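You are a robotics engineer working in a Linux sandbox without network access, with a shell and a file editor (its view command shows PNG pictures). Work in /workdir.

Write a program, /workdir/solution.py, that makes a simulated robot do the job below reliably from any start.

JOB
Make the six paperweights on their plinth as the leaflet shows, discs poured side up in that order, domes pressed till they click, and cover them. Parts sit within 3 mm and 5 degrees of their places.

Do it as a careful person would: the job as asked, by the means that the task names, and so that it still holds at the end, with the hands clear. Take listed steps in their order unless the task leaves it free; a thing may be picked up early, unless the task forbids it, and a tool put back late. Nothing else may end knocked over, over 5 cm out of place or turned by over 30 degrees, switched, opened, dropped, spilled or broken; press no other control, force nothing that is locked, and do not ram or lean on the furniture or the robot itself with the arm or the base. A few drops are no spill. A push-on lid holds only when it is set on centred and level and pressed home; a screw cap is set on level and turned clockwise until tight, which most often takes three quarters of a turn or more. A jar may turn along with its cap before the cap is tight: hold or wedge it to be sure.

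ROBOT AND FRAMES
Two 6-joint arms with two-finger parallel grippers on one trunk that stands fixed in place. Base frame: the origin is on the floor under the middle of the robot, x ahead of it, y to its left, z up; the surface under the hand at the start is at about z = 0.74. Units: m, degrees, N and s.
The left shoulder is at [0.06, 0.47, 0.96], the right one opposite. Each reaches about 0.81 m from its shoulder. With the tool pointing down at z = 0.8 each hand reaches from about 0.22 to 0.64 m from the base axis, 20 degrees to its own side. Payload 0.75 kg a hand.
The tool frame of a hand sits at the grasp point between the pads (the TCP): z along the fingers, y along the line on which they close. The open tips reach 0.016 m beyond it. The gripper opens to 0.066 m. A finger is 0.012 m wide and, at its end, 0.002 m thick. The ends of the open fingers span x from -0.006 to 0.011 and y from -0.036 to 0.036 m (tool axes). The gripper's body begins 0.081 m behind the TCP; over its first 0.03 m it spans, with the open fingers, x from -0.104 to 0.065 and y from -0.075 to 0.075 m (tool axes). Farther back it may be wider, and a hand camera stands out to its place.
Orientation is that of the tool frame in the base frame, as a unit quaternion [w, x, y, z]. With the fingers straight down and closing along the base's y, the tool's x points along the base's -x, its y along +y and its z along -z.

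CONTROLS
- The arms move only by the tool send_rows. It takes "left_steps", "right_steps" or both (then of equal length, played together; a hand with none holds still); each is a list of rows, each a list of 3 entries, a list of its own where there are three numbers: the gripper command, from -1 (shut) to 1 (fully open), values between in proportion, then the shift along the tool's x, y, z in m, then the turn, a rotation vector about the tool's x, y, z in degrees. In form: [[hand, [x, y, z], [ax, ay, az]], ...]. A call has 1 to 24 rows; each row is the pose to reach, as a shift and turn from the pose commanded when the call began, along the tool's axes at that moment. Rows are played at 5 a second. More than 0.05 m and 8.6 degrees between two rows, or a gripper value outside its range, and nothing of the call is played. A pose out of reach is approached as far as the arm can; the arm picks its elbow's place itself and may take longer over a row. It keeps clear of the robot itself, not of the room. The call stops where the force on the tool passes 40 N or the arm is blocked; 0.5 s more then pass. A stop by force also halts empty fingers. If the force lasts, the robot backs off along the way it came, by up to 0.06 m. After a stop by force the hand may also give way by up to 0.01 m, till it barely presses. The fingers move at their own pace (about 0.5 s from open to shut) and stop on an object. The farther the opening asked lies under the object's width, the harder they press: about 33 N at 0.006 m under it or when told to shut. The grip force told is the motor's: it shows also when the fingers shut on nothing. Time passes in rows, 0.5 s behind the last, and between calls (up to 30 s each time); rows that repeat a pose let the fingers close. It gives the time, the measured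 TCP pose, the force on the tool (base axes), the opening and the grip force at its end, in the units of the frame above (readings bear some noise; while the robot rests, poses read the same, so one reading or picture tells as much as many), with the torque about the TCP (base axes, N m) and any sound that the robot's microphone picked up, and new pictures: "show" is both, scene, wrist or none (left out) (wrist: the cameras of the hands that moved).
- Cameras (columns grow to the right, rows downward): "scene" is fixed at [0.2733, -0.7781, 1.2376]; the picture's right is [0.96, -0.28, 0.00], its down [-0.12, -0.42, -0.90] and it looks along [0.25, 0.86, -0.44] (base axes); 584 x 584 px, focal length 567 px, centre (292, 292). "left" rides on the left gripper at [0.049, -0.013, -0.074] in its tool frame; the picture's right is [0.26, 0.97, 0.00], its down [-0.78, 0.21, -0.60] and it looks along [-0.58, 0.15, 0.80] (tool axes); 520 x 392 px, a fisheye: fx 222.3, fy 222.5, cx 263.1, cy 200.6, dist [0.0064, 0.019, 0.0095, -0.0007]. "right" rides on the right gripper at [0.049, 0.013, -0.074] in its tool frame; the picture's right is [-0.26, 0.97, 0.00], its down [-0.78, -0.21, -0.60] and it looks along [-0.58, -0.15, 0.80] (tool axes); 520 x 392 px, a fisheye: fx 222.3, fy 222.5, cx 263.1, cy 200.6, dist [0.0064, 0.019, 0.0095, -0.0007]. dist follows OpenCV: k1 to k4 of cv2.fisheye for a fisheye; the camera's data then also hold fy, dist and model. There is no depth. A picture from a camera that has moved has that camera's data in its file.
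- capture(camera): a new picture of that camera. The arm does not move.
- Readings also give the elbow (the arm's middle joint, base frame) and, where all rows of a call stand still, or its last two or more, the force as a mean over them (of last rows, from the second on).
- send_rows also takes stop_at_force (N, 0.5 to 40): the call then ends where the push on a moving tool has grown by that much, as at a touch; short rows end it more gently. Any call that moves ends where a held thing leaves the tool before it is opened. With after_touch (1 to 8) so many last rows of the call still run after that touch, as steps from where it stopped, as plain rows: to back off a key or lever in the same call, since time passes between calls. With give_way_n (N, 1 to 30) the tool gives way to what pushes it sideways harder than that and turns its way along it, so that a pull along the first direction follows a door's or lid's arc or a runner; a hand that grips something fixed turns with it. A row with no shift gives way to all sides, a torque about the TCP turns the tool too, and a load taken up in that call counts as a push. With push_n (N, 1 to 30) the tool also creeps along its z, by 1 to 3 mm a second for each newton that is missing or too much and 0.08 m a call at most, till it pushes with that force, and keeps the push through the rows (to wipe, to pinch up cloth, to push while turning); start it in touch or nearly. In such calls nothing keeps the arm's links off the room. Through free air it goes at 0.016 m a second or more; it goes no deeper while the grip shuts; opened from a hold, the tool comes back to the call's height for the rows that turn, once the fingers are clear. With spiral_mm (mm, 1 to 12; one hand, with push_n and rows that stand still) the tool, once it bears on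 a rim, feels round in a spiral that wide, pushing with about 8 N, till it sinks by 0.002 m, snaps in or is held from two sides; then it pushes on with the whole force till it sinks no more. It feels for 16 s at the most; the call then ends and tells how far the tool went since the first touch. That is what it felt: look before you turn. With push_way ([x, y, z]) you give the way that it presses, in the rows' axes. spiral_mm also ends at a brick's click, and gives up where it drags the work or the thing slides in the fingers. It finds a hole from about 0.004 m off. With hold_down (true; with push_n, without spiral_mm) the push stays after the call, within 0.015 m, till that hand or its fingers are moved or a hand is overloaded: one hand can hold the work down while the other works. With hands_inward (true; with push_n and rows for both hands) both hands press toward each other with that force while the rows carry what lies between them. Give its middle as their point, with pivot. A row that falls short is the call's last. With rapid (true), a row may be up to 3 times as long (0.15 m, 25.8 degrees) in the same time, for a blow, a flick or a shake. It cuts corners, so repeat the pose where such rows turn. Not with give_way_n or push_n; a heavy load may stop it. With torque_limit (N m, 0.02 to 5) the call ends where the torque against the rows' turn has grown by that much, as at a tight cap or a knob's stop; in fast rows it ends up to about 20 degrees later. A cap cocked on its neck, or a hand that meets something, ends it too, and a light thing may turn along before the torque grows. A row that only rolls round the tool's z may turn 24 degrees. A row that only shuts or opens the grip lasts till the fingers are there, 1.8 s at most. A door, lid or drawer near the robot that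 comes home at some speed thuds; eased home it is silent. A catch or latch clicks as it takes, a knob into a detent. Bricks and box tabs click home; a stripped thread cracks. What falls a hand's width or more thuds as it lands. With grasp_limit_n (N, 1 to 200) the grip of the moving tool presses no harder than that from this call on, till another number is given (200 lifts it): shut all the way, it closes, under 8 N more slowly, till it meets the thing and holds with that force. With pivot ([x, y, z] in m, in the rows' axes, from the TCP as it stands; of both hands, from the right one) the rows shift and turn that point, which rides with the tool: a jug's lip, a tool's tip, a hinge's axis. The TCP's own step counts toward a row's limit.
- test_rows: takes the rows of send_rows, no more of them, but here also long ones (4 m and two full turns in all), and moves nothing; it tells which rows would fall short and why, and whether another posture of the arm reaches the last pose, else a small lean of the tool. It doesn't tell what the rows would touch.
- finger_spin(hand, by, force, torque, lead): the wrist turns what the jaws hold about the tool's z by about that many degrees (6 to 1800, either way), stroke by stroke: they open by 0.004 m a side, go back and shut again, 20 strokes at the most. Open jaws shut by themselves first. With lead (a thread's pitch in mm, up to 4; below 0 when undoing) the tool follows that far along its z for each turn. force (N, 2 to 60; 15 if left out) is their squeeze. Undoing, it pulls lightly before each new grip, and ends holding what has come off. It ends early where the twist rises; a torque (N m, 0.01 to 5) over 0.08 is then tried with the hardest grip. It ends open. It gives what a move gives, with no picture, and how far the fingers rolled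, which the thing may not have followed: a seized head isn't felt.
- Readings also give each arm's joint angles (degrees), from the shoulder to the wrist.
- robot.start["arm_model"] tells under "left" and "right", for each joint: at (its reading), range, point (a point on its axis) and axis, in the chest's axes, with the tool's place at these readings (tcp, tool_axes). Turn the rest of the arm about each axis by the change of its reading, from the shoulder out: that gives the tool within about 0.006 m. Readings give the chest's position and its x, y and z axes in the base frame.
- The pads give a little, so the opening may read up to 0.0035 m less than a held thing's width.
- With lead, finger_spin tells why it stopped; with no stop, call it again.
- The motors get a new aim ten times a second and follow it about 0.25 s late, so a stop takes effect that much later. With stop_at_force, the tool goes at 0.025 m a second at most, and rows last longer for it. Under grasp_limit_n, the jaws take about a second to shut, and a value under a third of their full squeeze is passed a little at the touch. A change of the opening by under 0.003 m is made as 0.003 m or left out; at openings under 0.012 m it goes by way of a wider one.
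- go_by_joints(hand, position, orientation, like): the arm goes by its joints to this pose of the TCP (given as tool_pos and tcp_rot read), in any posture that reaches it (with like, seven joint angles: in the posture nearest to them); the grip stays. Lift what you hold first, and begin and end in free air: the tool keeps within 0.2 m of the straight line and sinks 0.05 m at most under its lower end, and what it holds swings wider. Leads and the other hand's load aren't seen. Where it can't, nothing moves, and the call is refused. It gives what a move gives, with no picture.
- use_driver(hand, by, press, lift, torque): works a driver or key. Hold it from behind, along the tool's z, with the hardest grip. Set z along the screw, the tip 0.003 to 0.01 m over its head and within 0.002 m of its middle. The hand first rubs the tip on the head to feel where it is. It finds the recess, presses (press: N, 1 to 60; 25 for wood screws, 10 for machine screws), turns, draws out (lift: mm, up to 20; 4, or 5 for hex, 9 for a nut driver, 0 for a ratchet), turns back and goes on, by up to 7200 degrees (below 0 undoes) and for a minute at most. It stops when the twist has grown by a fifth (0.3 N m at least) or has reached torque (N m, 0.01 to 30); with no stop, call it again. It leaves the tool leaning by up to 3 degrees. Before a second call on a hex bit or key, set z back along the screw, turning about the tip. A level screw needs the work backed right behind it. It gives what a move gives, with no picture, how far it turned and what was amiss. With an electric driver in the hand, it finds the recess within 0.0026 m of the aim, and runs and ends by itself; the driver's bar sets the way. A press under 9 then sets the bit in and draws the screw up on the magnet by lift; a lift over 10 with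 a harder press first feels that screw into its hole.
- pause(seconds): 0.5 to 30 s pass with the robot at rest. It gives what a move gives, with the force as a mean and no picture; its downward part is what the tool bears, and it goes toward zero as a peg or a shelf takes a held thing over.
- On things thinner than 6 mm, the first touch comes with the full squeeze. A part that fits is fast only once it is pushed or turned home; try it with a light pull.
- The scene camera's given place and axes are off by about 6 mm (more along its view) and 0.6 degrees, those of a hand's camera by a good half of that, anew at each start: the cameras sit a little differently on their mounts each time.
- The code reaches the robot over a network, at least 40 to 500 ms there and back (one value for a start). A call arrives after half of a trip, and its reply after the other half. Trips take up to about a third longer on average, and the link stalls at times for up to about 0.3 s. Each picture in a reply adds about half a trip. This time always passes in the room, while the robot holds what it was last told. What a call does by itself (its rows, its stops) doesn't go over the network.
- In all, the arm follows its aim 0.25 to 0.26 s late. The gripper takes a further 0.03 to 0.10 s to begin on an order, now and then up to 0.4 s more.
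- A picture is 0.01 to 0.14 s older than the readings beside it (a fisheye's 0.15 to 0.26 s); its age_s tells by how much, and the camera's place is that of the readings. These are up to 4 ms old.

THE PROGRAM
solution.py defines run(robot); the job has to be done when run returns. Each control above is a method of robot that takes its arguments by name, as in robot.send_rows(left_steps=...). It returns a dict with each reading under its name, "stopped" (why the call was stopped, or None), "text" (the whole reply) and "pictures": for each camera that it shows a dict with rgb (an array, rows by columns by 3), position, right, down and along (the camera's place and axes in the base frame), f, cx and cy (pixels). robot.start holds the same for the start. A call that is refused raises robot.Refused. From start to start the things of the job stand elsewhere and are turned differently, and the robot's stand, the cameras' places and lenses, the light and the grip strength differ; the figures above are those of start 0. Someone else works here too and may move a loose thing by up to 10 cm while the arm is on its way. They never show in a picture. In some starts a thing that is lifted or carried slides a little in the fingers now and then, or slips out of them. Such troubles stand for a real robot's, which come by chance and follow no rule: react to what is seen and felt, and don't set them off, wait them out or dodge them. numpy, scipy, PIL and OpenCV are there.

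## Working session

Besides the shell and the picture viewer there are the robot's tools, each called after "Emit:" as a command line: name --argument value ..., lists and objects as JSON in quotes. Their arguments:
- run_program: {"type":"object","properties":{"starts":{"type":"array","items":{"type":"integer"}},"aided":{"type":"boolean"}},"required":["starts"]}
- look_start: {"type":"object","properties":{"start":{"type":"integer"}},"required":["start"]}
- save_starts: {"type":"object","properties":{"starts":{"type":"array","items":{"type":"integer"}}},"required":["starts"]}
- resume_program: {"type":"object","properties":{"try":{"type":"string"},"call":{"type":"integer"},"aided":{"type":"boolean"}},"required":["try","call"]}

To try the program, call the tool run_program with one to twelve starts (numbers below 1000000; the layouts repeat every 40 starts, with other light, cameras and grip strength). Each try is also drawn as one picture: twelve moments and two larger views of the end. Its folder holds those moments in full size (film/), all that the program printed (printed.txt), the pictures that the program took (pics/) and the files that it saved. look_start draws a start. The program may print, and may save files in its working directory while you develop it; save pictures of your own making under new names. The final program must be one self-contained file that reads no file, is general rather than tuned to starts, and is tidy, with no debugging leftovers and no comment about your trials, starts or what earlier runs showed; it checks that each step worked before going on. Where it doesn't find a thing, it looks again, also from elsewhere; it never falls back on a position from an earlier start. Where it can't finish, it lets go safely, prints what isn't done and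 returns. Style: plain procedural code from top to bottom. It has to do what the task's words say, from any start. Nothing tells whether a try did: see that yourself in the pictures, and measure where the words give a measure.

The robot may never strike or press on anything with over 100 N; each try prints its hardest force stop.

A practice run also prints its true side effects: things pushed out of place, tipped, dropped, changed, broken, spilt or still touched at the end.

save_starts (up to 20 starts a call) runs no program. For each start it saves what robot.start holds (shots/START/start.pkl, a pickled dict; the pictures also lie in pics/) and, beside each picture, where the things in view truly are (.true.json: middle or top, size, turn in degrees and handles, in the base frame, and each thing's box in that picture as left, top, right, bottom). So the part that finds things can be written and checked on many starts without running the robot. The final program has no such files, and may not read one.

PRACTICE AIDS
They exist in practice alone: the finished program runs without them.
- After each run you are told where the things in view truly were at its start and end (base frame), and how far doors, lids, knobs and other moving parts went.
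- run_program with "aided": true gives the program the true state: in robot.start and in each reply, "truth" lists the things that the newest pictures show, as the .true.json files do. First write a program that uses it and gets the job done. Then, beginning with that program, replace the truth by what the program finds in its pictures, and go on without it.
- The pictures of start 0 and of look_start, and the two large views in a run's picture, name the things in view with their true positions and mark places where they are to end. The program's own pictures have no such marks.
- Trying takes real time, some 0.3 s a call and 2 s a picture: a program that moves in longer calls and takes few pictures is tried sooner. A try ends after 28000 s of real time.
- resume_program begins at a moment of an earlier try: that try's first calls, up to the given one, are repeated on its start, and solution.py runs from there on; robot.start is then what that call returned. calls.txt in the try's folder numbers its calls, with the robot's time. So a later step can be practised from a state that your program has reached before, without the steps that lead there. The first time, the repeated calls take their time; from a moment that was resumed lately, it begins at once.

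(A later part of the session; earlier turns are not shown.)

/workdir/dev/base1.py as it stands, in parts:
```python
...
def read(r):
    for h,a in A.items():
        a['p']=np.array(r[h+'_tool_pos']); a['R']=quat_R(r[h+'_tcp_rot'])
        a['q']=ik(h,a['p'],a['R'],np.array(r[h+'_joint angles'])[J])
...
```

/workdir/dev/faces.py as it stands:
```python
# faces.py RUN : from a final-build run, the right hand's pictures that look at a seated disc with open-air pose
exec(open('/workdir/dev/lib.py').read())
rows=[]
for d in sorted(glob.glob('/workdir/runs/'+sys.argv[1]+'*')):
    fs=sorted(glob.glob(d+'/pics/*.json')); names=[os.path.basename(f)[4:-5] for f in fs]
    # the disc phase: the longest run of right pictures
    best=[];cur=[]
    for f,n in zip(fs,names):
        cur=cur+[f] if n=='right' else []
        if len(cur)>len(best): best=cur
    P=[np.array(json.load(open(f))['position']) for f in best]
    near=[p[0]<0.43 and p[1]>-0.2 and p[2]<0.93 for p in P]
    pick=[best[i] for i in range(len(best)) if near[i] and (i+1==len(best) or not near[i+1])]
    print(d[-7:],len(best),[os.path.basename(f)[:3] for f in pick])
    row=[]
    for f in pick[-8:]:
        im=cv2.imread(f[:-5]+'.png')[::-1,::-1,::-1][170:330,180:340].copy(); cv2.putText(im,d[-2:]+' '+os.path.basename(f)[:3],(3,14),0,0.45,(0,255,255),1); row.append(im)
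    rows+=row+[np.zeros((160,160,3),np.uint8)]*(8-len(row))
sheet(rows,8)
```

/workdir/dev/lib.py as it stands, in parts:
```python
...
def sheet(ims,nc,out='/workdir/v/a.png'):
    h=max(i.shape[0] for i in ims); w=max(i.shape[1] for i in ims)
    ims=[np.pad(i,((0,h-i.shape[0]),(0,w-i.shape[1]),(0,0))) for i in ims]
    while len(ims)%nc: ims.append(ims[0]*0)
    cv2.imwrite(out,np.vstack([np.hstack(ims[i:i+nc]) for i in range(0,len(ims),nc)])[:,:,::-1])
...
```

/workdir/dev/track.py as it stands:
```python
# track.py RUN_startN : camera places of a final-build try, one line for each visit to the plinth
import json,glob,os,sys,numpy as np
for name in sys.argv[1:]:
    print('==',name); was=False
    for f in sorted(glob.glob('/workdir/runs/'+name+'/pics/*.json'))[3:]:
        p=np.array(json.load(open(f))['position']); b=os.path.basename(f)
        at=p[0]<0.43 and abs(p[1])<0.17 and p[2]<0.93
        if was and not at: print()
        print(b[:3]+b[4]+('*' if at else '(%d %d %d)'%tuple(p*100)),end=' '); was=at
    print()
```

View /workdir/v/a.png

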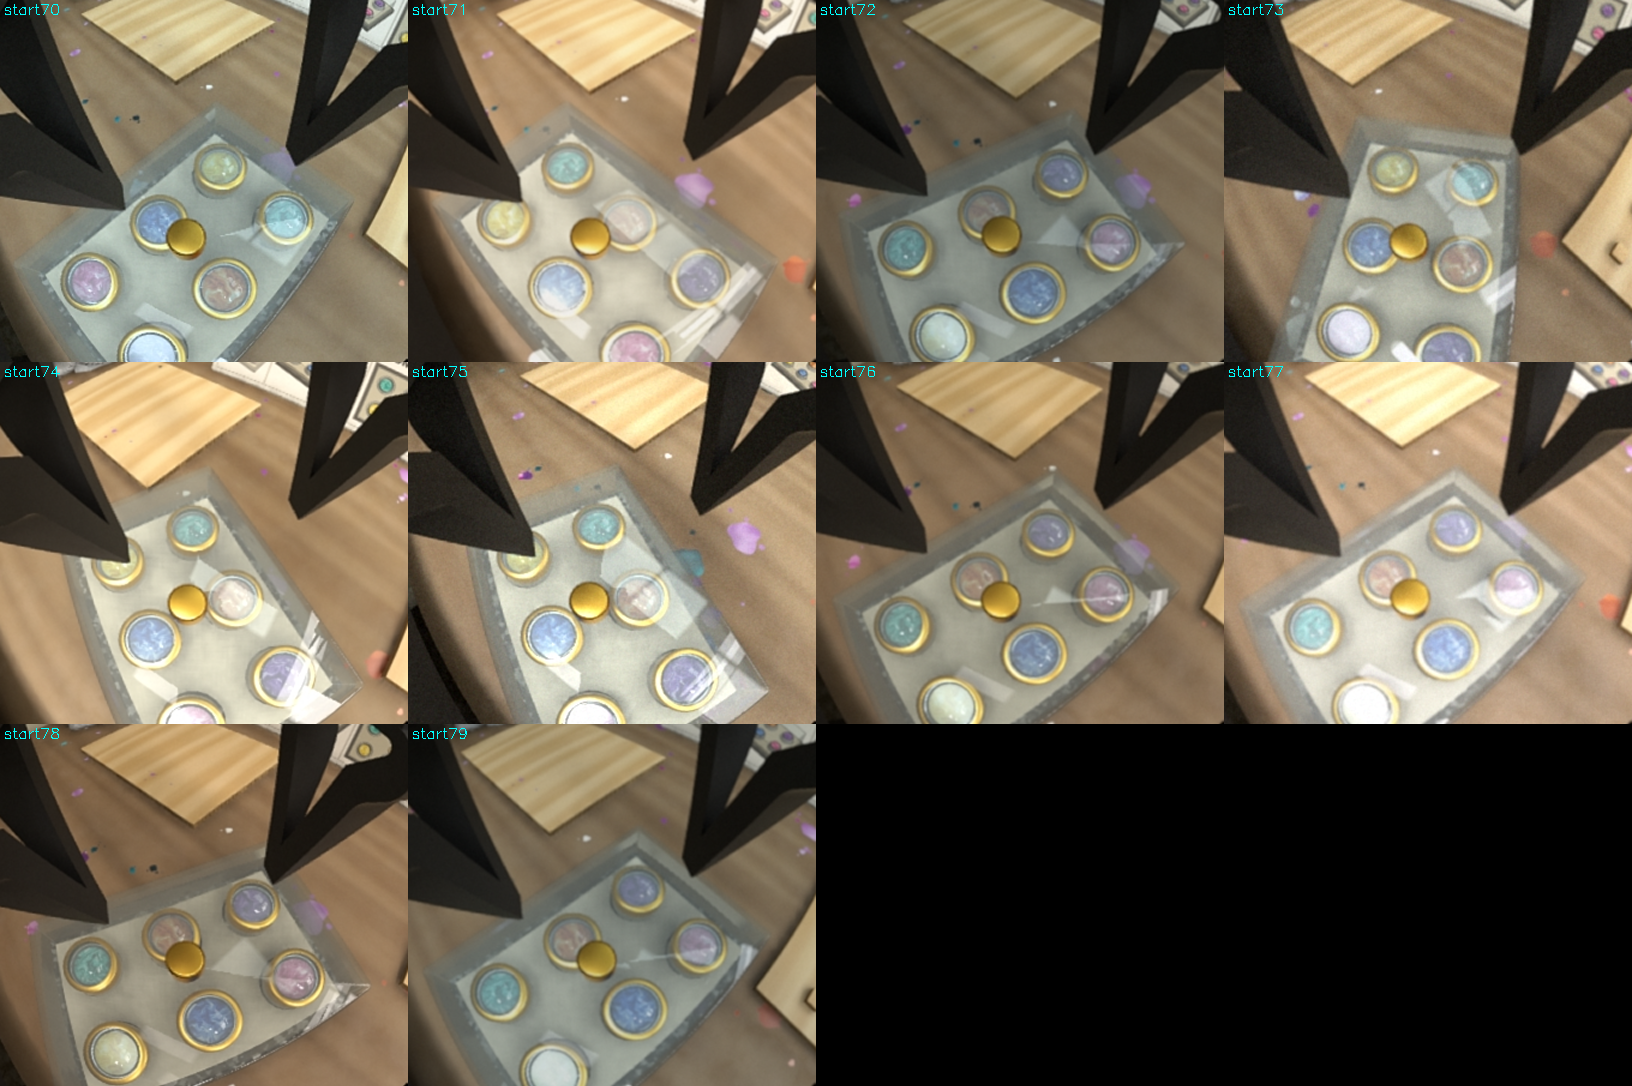

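View /workdir/v/b.png

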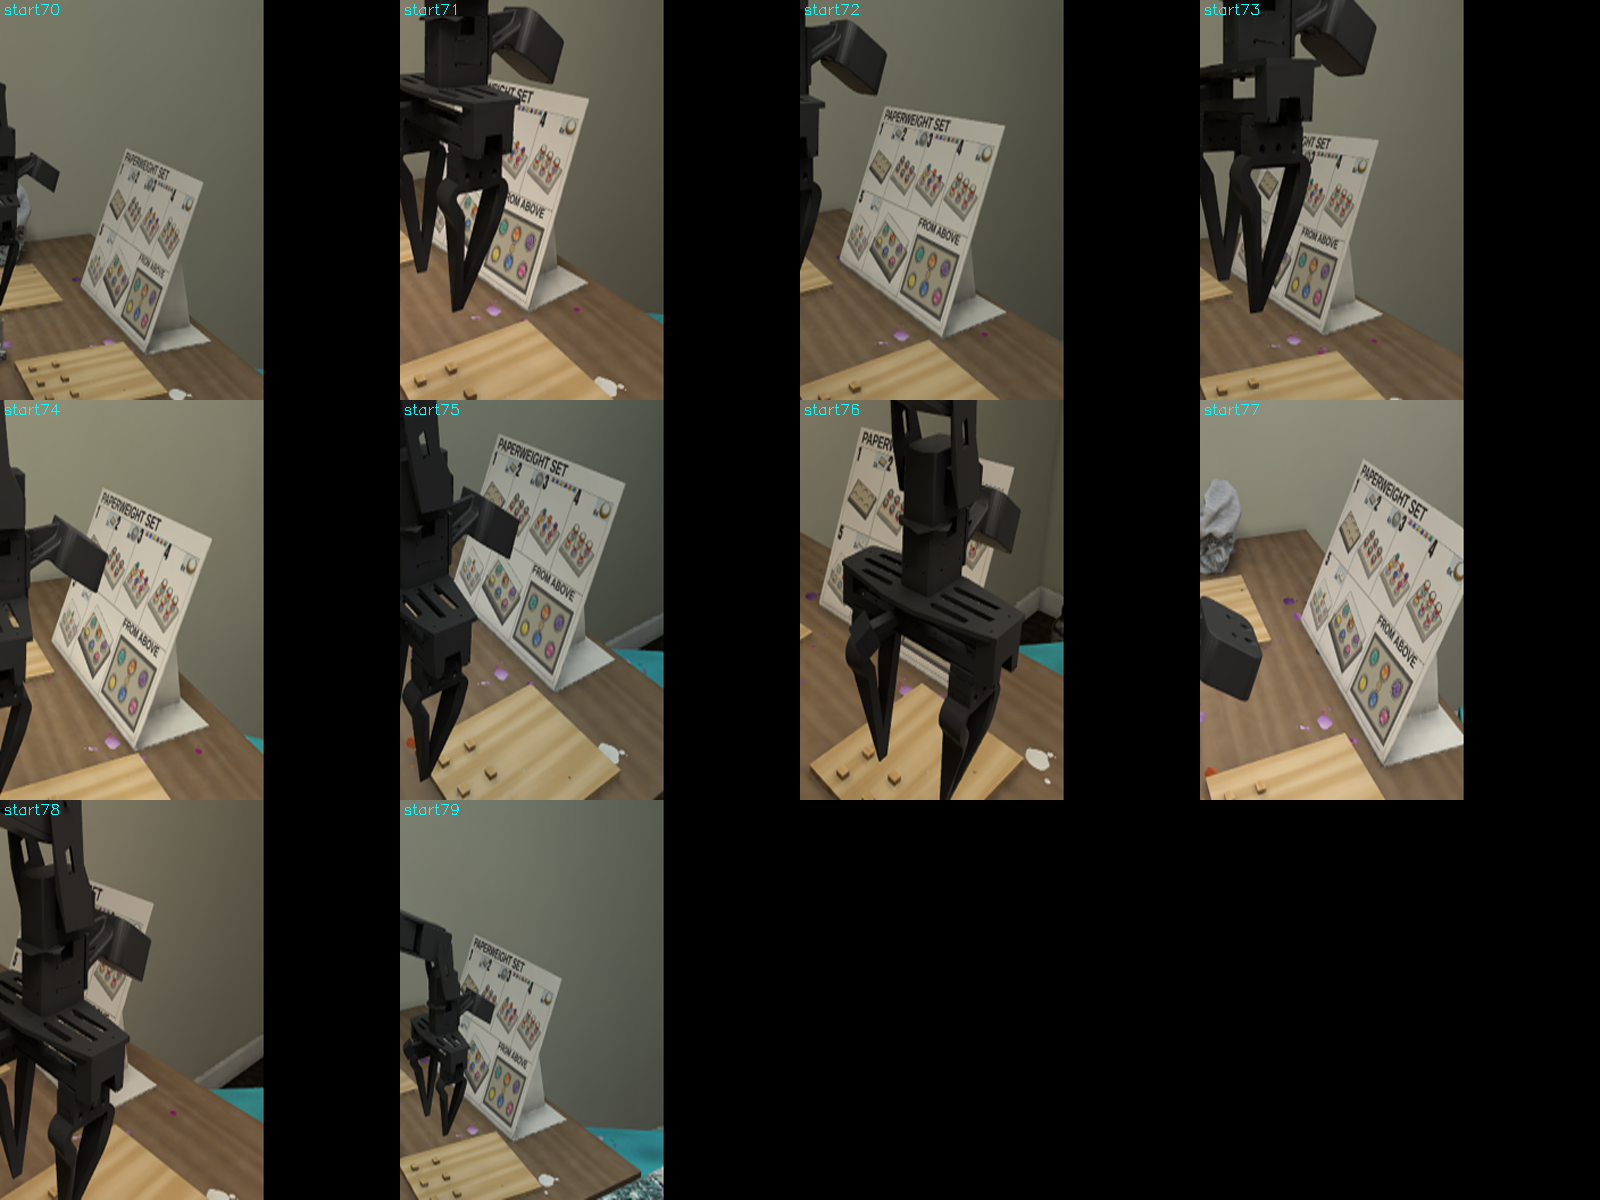

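```bash
cd /workdir && python3 dev/track.py 068_start75 068_start76 068_start77 068_start78 068_start79
```

```text
== 068_start75
004l(42 11 104) 008r(42 -12 104) 009r(47 -11 95) 011r(44 -6 95) 012r* 
028r(36 -10 106) 029r* 
031r(37 -10 106) 032r* 
045r(26 -9 106) 046r(32 -4 95) 048r* 
049r(26 -1 94) 053l(26 8 106) 054l(26 0 95) 056l* 
057l(31 3 95) 062l(42 25 100) 063l(45 22 86) 068l* 074l* 078l* 
079l(42 26 100) 081l(45 16 87) 086l* 091l* 094l* 
095l(42 26 100) 097l(52 22 86) 103l* 109l* 111l* 114l* 
115l(42 26 100) 117l(51 16 85) 121l* 126l* 129l* 
130l(42 26 100) 132l(53 24 100) 133l(57 23 84) 137l* 142l* 145l* 
146l(42 26 100) 148l(53 24 100) 149l(46 38 100) 150l(31 30 100) 151l(39 12 100) 152l* 
154l(48 13 99) 155l(58 15 87) 156l(61 12 80) 169l(27 34 100) 171l(27 34 86) 175l* 180l* 183l* 
185r(42 -27 100) 186r(45 -33 91) 187r(44 -31 87) 192r* 196r* 199r* 
201r(42 -27 100) 202r(50 -25 87) 206r* 211r* 214r* 
215r(42 -27 100) 216r(50 -31 87) 220r* 225r* 228r* 
229r(42 -27 100) 230r(46 -21 87) 235r* 239r* 242r* 
243r(42 -27 100) 244r(50 -36 88) 249r* 255r* 258r* 
259r(42 -27 100) 261r(44 -37 88) 265r* 269r* 271r* 274r* 
277l(42 38 100) 278l(45 35 86) 283l* 287l* 291l* 
299l(42 38 100) 300l(45 29 86) 306l* 310l* 313l* 
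323l(42 38 100) 325l(52 35 86) 329l* 334l* 337l* 
347l(42 39 100) 348l(52 30 91) 349l(52 29 87) 353l* 360l* 364l* 
374l(42 38 100) 375l(55 38 100) 376l(59 35 86) 382l* 387l* 390l* 
398l(42 38 100) 399l(55 38 100) 400l(58 29 85) 405l* 409l* 412l* 
422r(52 -28 105) 423r(59 -33 94) 424r(59 -31 89) 429r(60 -31 86) 432r* 433r* 438r* 439r* 440r* 
444r(29 -4 96) 
== 068_start76
004l(42 11 104) 008r(43 -11 104) 009r(48 -10 96) 011r(44 -6 96) 012r(47 -11 87) 027r(36 -9 106) 029r* 
044r(27 -8 107) 046r(35 -4 95) 047r* 
049r(30 0 95) 052l(30 6 106) 053l(28 0 95) 055l* 
056l(34 3 95) 061l(42 25 100) 062l(42 21 84) 064l(44 23 86) 069l* 074l* 078l* 
079l(42 25 100) 080l(44 16 87) 086l* 091l* 095l* 
096l(42 26 100) 097l(52 24 86) 103l* 108l* 111l* 
113l(42 25 100) 114l(54 24 100) 115l(57 24 86) 121l* 126l* 129l* 
130l(42 25 100) 132l(54 24 100) 133l(52 15 85) 139l* 143l* 146l* 
148l(42 25 100) 149l(54 24 100) 150l(59 21 88) 151l(61 16 82) 162l(27 34 100) 164l(26 33 86) 168l* 173l* 176l* 
178r(42 -25 101) 179r(44 -26 87) 184r* 188r* 191r* 
193r(42 -25 101) 194r(50 -20 87) 199r* 204r* 207r* 
208r(42 -25 101) 209r(49 -26 87) 213r* 218r* 220r* 223r* 
224r(42 -26 101) 225r(44 -20 87) 230r* 234r* 237r* 
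238r(42 -25 101) 240r(50 -32 92) 241r(49 -31 87) 246r* 251r* 255r* 
256r(42 -25 101) 257r(43 -32 87) 261r* 268r* 271r* 
274l(42 38 100) 275l(41 37 86) 280l* 285l* 288l* 
296l(42 39 100) 298l(44 30 86) 302l* 306l* 309l* 
319l(42 39 100) 320l(51 37 86) 325l* 329l* 333l* 
342l(42 38 100) 343l(51 30 86) 348l* 353l* 356l* 
364l(42 38 100) 365l(55 38 100) 366l(58 37 86) 371l* 375l* 378l* 
387l(42 38 100) 388l(55 38 100) 389l(58 30 86) 394l* 399l* 402l* 
410r(52 -26 106) 412r(59 -28 95) 413r(59 -27 89) 422r(54 -29 105) 423r(56 -28 95) 424r(56 -27 90) 429r(56 -27 88) 433r(34 -7 94) 434r* 438r* 
442r(31 -4 97) 
== 068_start77
005l(42 11 104) 006l(40 4 96) 008l(45 8 95) 009l* 
027l(27 8 106) 029l(30 1 95) 030l* 
032l(35 5 95) 036r(30 -6 106) 038r(35 -3 95) 040r* 
041r(29 1 94) 045l(42 25 100) 046l(45 28 87) 053l* 058l* 061l* 063l* 067l* 
068l(42 25 100) 070l(45 21 87) 075l(45 21 90) 078l(45 22 100) 080l(46 21 86) 081l(45 23 100) 082l(43 21 83) 084l(46 24 87) 089l* 094l* 097l* 
098l(42 25 100) 100l(52 28 87) 104l* 109l* 112l* 
114l(42 25 100) 115l(53 24 100) 116l(58 28 85) 123l* 128l* 131l* 
132l(42 25 100) 134l(53 24 100) 135l(55 21 86) 139l* 145l* 148l* 
149l(42 25 100) 151l* 
152l(53 24 100) 153l(59 20 88) 154l(60 20 84) 156l(61 19 81) 157l(61 19 81) 168l(26 34 100) 169l(24 33 85) 170l(26 33 86) 175l* 179l* 182l* 
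185r(43 -27 100) 186r(44 -25 87) 190r* 196r* 199r* 
200r(43 -27 100) 201r(49 -18 87) 208r* 212r* 214r* 217r* 
219r(43 -27 100) 220r(51 -25 91) 221r(50 -24 87) 226r* 231r* 233r* 236r* 
237r(43 -27 100) 238r(43 -19 86) 243r* 247r* 250r* 
251r(43 -27 100) 252r(51 -30 86) 259r* 263r* 266r* 
267r(43 -27 100) 269r(44 -31 87) 274r* 278r* 281r* 
285l(41 38 100) 286l(43 34 86) 290l* 295l* 298l* 
307l(41 38 100) 308l(45 41 87) 313l* 318l* 321l* 
329l(41 38 100) 330l(53 40 86) 336l* 340l* 343l* 
352l(41 38 100) 354l(52 34 87) 358l* 364l* 367l* 
377l(41 38 100) 378l(54 38 100) 379l(59 41 86) 384l* 389l* 393l* 
402l(41 38 100) 403l(54 38 100) 404l(58 34 86) 408l* 414l* 417l* 
427r(54 -28 105) 428r(58 -26 94) 429r(59 -24 89) 438r(53 -27 103) 439r(56 -26 94) 440r(56 -24 90) 444r(56 -24 87) 447r(33 -5 93) 448r* 449r* 450r* 452r* 
456r(31 -1 96) 
== 068_start78
005l(42 11 104) 008r(44 -13 104) 009r(49 -12 95) 011r(46 -7 95) 013r(48 -12 87) 029r(38 -10 105) 030r* 
047r(28 -8 105) 049r(35 -4 94) 050r* 
052r(30 0 94) 055l(30 7 105) 056l(30 0 94) 058l* 
059l(35 4 94) 064l(42 26 100) 065l(44 24 86) 070l* 075l* 079l* 
080l(42 26 100) 082l(46 16 87) 087l* 092l* 095l* 
096l(42 26 100) 098l(52 23 87) 102l* 107l* 109l* 113l* 
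114l(42 26 100) 115l(53 25 100) 117l(51 15 85) 127l(26 35 100) 128l(27 33 86) 133l* 137l* 141l* 
142l(42 26 100) 143l(53 25 100) 144l(58 23 85) 149l* 154l* 157l* 
158l(42 26 100) 159l(53 25 100) 160l(57 17 84) 166l* 171l* 174l* 
176r(42 -25 100) 177r(44 -28 87) 182r* 186r* 190r* 
191r(42 -25 100) 192r(50 -22 87) 196r* 201r* 204r* 
205r(42 -25 100) 206r(50 -28 87) 212r* 216r* 219r* 
220r(42 -25 100) 222r(47 -26 87) 228r* 232r* 236r* 
237r(42 -25 100) 238r(49 -34 87) 243r* 248r* 251r* 
252r(42 -25 100) 253r(44 -34 87) 257r* 262r* 265r* 
268l(41 39 100) 269l(44 36 86) 274l* 278l* 281l* 
290l(41 39 100) 291l(45 30 86) 295l* 303l* 306l* 
314l(41 39 100) 315l(52 36 87) 321l* 325l* 328l* 
338l(41 39 100) 339l(54 39 100) 340l(52 29 87) 345l* 349l* 352l* 
361l(41 39 100) 362l(54 39 100) 363l(58 36 86) 367l* 373l* 376l* 
383l(41 39 100) 384l(54 39 100) 385l(58 30 86) 390l* 395l* 398l* 
407r(52 -26 105) 408r(59 -30 93) 409r(59 -29 90) 415r(59 -29 86) 418r(32 -8 93) 419r* 421r* 
425r(31 -4 96) 
== 068_start79
005l(42 11 104) 006l(44 5 95) 008l(47 10 94) 009l* 
024l(37 8 106) 026l* 
041l(29 8 106) 043l(30 1 95) 044l* 
046l(35 4 95) 050r(29 -6 106) 052r(35 -3 95) 054r* 
055r(30 1 95) 058l(43 25 100) 060l(40 28 86) 065l* 070l* 074l* 
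075l(43 25 100) 077l(40 21 85) 083l* 090l* 093l* 096l* 
097l(43 25 101) 099l(47 27 87) 105l* 110l* 113l* 
114l(43 25 100) 116l(47 20 86) 117l(47 21 100) 118l(54 21 86) 124l* 129l* 132l* 
133l(43 25 101) 135l(46 25 87) 139l* 144l* 147l* 
148l(43 25 100) 149l(55 29 91) 151l(54 29 86) 155l* 160l* 162l* 165l* 
168r(43 -26 101) 169r(39 -22 87) 175r* 182r* 184r* 187r* 
189r(43 -26 101) 190r(46 -16 87) 194r* 199r* 201r* 204r* 
205r(43 -26 100) 206r(45 -22 87) 211r* 215r* 217r* 220r* 
222r(42 -26 100) 223r(44 -19 87) 228r* 234r* 236r* 239r* 
240r(43 -26 100) 241r(44 -28 87) 247r* 251r* 254r* 
255r(43 -26 100) 256r(38 -27 87) 261r* 265r* 267r* 270r* 
274l(43 38 100) 275l(40 41 86) 279l* 283l* 287l* 
295l(43 38 100) 296l(40 34 85) 297l(40 34 86) 301l* 306l* 309l* 
318l(42 38 101) 319l(47 40 87) 325l* 329l* 332l* 
340l(42 38 100) 341l(47 34 87) 345l* 349l* 352l* 
362l(42 38 101) 363l(54 40 86) 367l* 373l* 377l* 
385l(42 38 100) 386l(54 33 86) 390l* 395l* 398l* 
407r(53 -27 105) 408r(55 -25 95) 409r(55 -24 90) 413r(55 -24 87) 417r(35 -5 94) 418r* 420r* 
424r(31 -1 96) 
```

```bash
cd /workdir && python3 dev/faces.py 068 && cp v/a.png v/faces068.png; head -12 runs/068_start70/calls.txt | cut -c1-250; cat dev/lib.py | head -60; ls runs/068_start76/film runs/068_start76/pics | head -30
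```

```text
start70 34 ['211', '225', '240', '244', '259', '276', '292']
start71 31 ['232', '247', '262', '278', '294', '309']
start72 32 ['178', '193', '207', '221', '238', '252']
start73 30 ['173', '187', '205', '219', '233', '247']
start74 33 ['167', '183', '197', '215', '230', '244']
start75 32 ['199', '214', '228', '242', '258', '274']
start76 32 ['191', '207', '223', '237', '255', '271']
start77 33 ['199', '217', '236', '250', '266', '281']
start78 30 ['190', '204', '219', '236', '251', '265']
start79 35 ['187', '204', '220', '239', '254', '270']
1 1.3 s go_by_joints
2 4.3 s send_rows
3 5.1 s go_by_joints
4 8.3 s send_rows
5 13.2 s send_rows
6 17.8 s send_rows
7 22.9 s send_rows
8 24.2 s send_rows
9 25.8 s send_rows
10 27.1 s send_rows
11 28.5 s send_rows
12 29.8 s send_rows
# offline loader: the program's sources as one namespace, and helpers to look at fits
import glob,pickle,json,sys,os,time
for _f in sorted(glob.glob('/workdir/src/*.py')): exec(compile(open(_f).read(),_f,'exec'))
np.set_printoptions(precision=2,suppress=True,linewidth=200)
def old_run(name):
    return pickle.load(open(f'/workdir/runs/{name}/log.pkl','rb'))
def overlay(view,fits,S=3,box=None,text='',size=None):
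    im=np.clip(view['image'],0,255).astype(np.uint8)
    px=[project(view,f['edges'][:,:3]@f['rot'].T+f['pos']) for f in fits if f and 'edges' in f]
    if box is None: box=(0,0,520,392)
    elif np.isscalar(box):
        c=((px[0].max(0)+px[0].min(0))/2).astype(int) if px else (260,196)
        x0=int(np.clip(c[0]-box,0,520-2*box)); y0=int(np.clip(c[1]-box,0,392-2*box)); box=(x0,y0,x0+2*box,y0+2*box)
    x0,y0,x1,y1=box
    im=cv2.resize(im[y0:y1,x0:x1],None,fx=S,fy=S,interpolation=cv2.INTER_CUBIC)
    for p,col in zip(px,[(255,0,0),(0,200,0),(0,80,255),(255,0,255),(0,255,255),(255,255,0)]*5):
        for u in (p-[x0,y0]+0.5)*S: cv2.circle(im,(int(u[0]),int(u[1])),1,col,-1)
    im=im[::-1,::-1].copy(); cv2.putText(im,str(text),(3,14),0,0.5,(0,255,255),1); return im
def sheet(ims,nc,out='/workdir/v/a.png'):
    h=max(i.shape[0] for i in ims); w=max(i.shape[1] for i in ims)
    ims=[np.pad(i,((0,h-i.shape[0]),(0,w-i.shape[1]),(0,0))) for i in ims]
    while len(ims)%nc: ims.append(ims[0]*0)
    cv2.imwrite(out,np.vstack([np.hstack(ims[i:i+nc]) for i in range(0,len(ims),nc)])[:,:,::-1])
def note(*a): print(*a)
def keep(*a,**k): pass
def load_run(name):
    d=glob.glob(f'/workdir/runs/{name}*')[0]; V={}; K=[]
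    with open(d+'/views.pkl','rb') as f:
        while True:
            try: e=pickle.load(f)
            except Exception: break
            if 'tag' in e: K.append(e)
            else: V[e['n']]=e
    return V,K
def get_view(e):
    v=make_view(e['arm'],dict(e['picture'],rgb=cv2.imdecode(e['picture']['rgb'],1))); v['truth']=e['truth']; v['arm']=e['arm']; return v
DBG={}
def sub(f,a,b):
    f='/workdir/src/'+f if not f.startswith('/') else f
    f=glob.glob(f+'*')[0]; s=open(f).read(); assert a in s,(f,a); open(f,'w').write(s.replace(a,b))
runs/068_start76/film:
00_0s.png
01_44s.png
02_69s.png
03_115s.png
04_146s.png
05_208s.png
06_261s.png
07_365s.png
08_455s.png
09_629s.png
10_742s.png
11_849s.png

runs/068_start76/pics:
000_left.json
000_left.png
000_right.json
000_right.png
000_scene.json
000_scene.png
004_left.json
004_left.png
008_right.json
008_right.png
009_right.json
009_right.png
011_right.json
011_right.png
012_right.json
```

View /workdir/v/faces068.png

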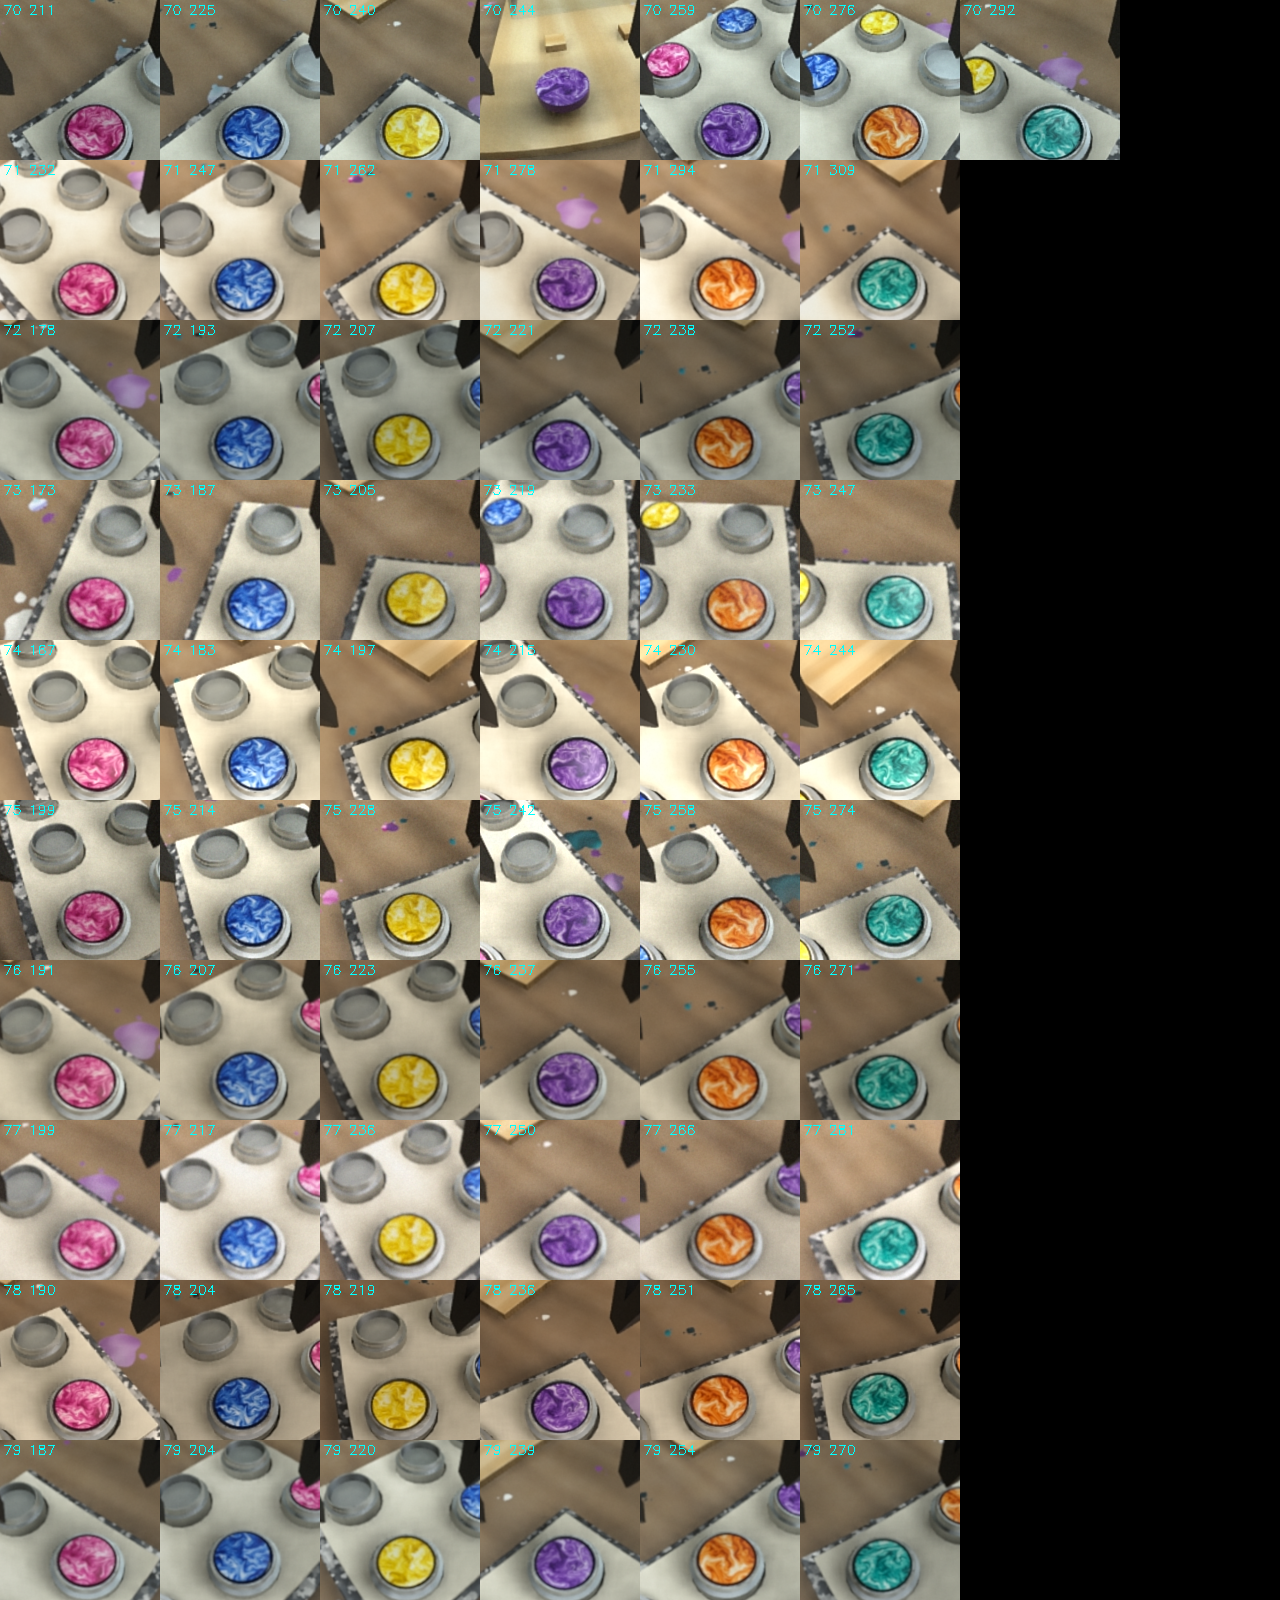

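```bash
cd /workdir && cat > dev/moments.py <<'EOF'
# moments.py OUT RUN_startN:a-b ... : the wrist pictures of these calls
exec(open('/workdir/dev/lib.py').read())
ims=[]
for spec in sys.argv[2:]:
    name,r=spec.split(':'); a,b=map(int,r.split('-'))
    for f in sorted(glob.glob('/workdir/runs/'+name+'/pics/*.png')):
        n=int(os.path.basename(f)[:3])
        if a<=n<=b:
            im=cv2.imread(f)[::-1,::-1,::-1][40:360,100:420].copy(); im=cv2.resize(im,(260,260),interpolation=cv2.INTER_AREA)
            cv2.putText(im,name[-2:]+' '+os.path.basename(f)[:5],(3,14),0,0.5,(0,255,255),1); ims.append(im)
sheet(ims,7,sys.argv[1])
EOF
python3 dev/moments.py v/m1.png 068_start70:159-194 068_start71:101-124 068_start77:70-89
python3 dev/moments.py v/m2.png 068_start71:150-163 068_start71:177-200 068_start74:395-421 068_start79:114-139
python3 - <<'EOF'
import cv2,numpy as np
r=[]
for s in (76,78):
    im=cv2.imread(f'/workdir/runs/068_start{s}/pics/000_scene.png'); r.append(cv2.resize(im,None,fx=1.4,fy=1.4,interpolation=cv2.INTER_CUBIC))
cv2.imwrite('/workdir/v/l.png',np.hstack(r))
EOF
```

```text
(no output)
```

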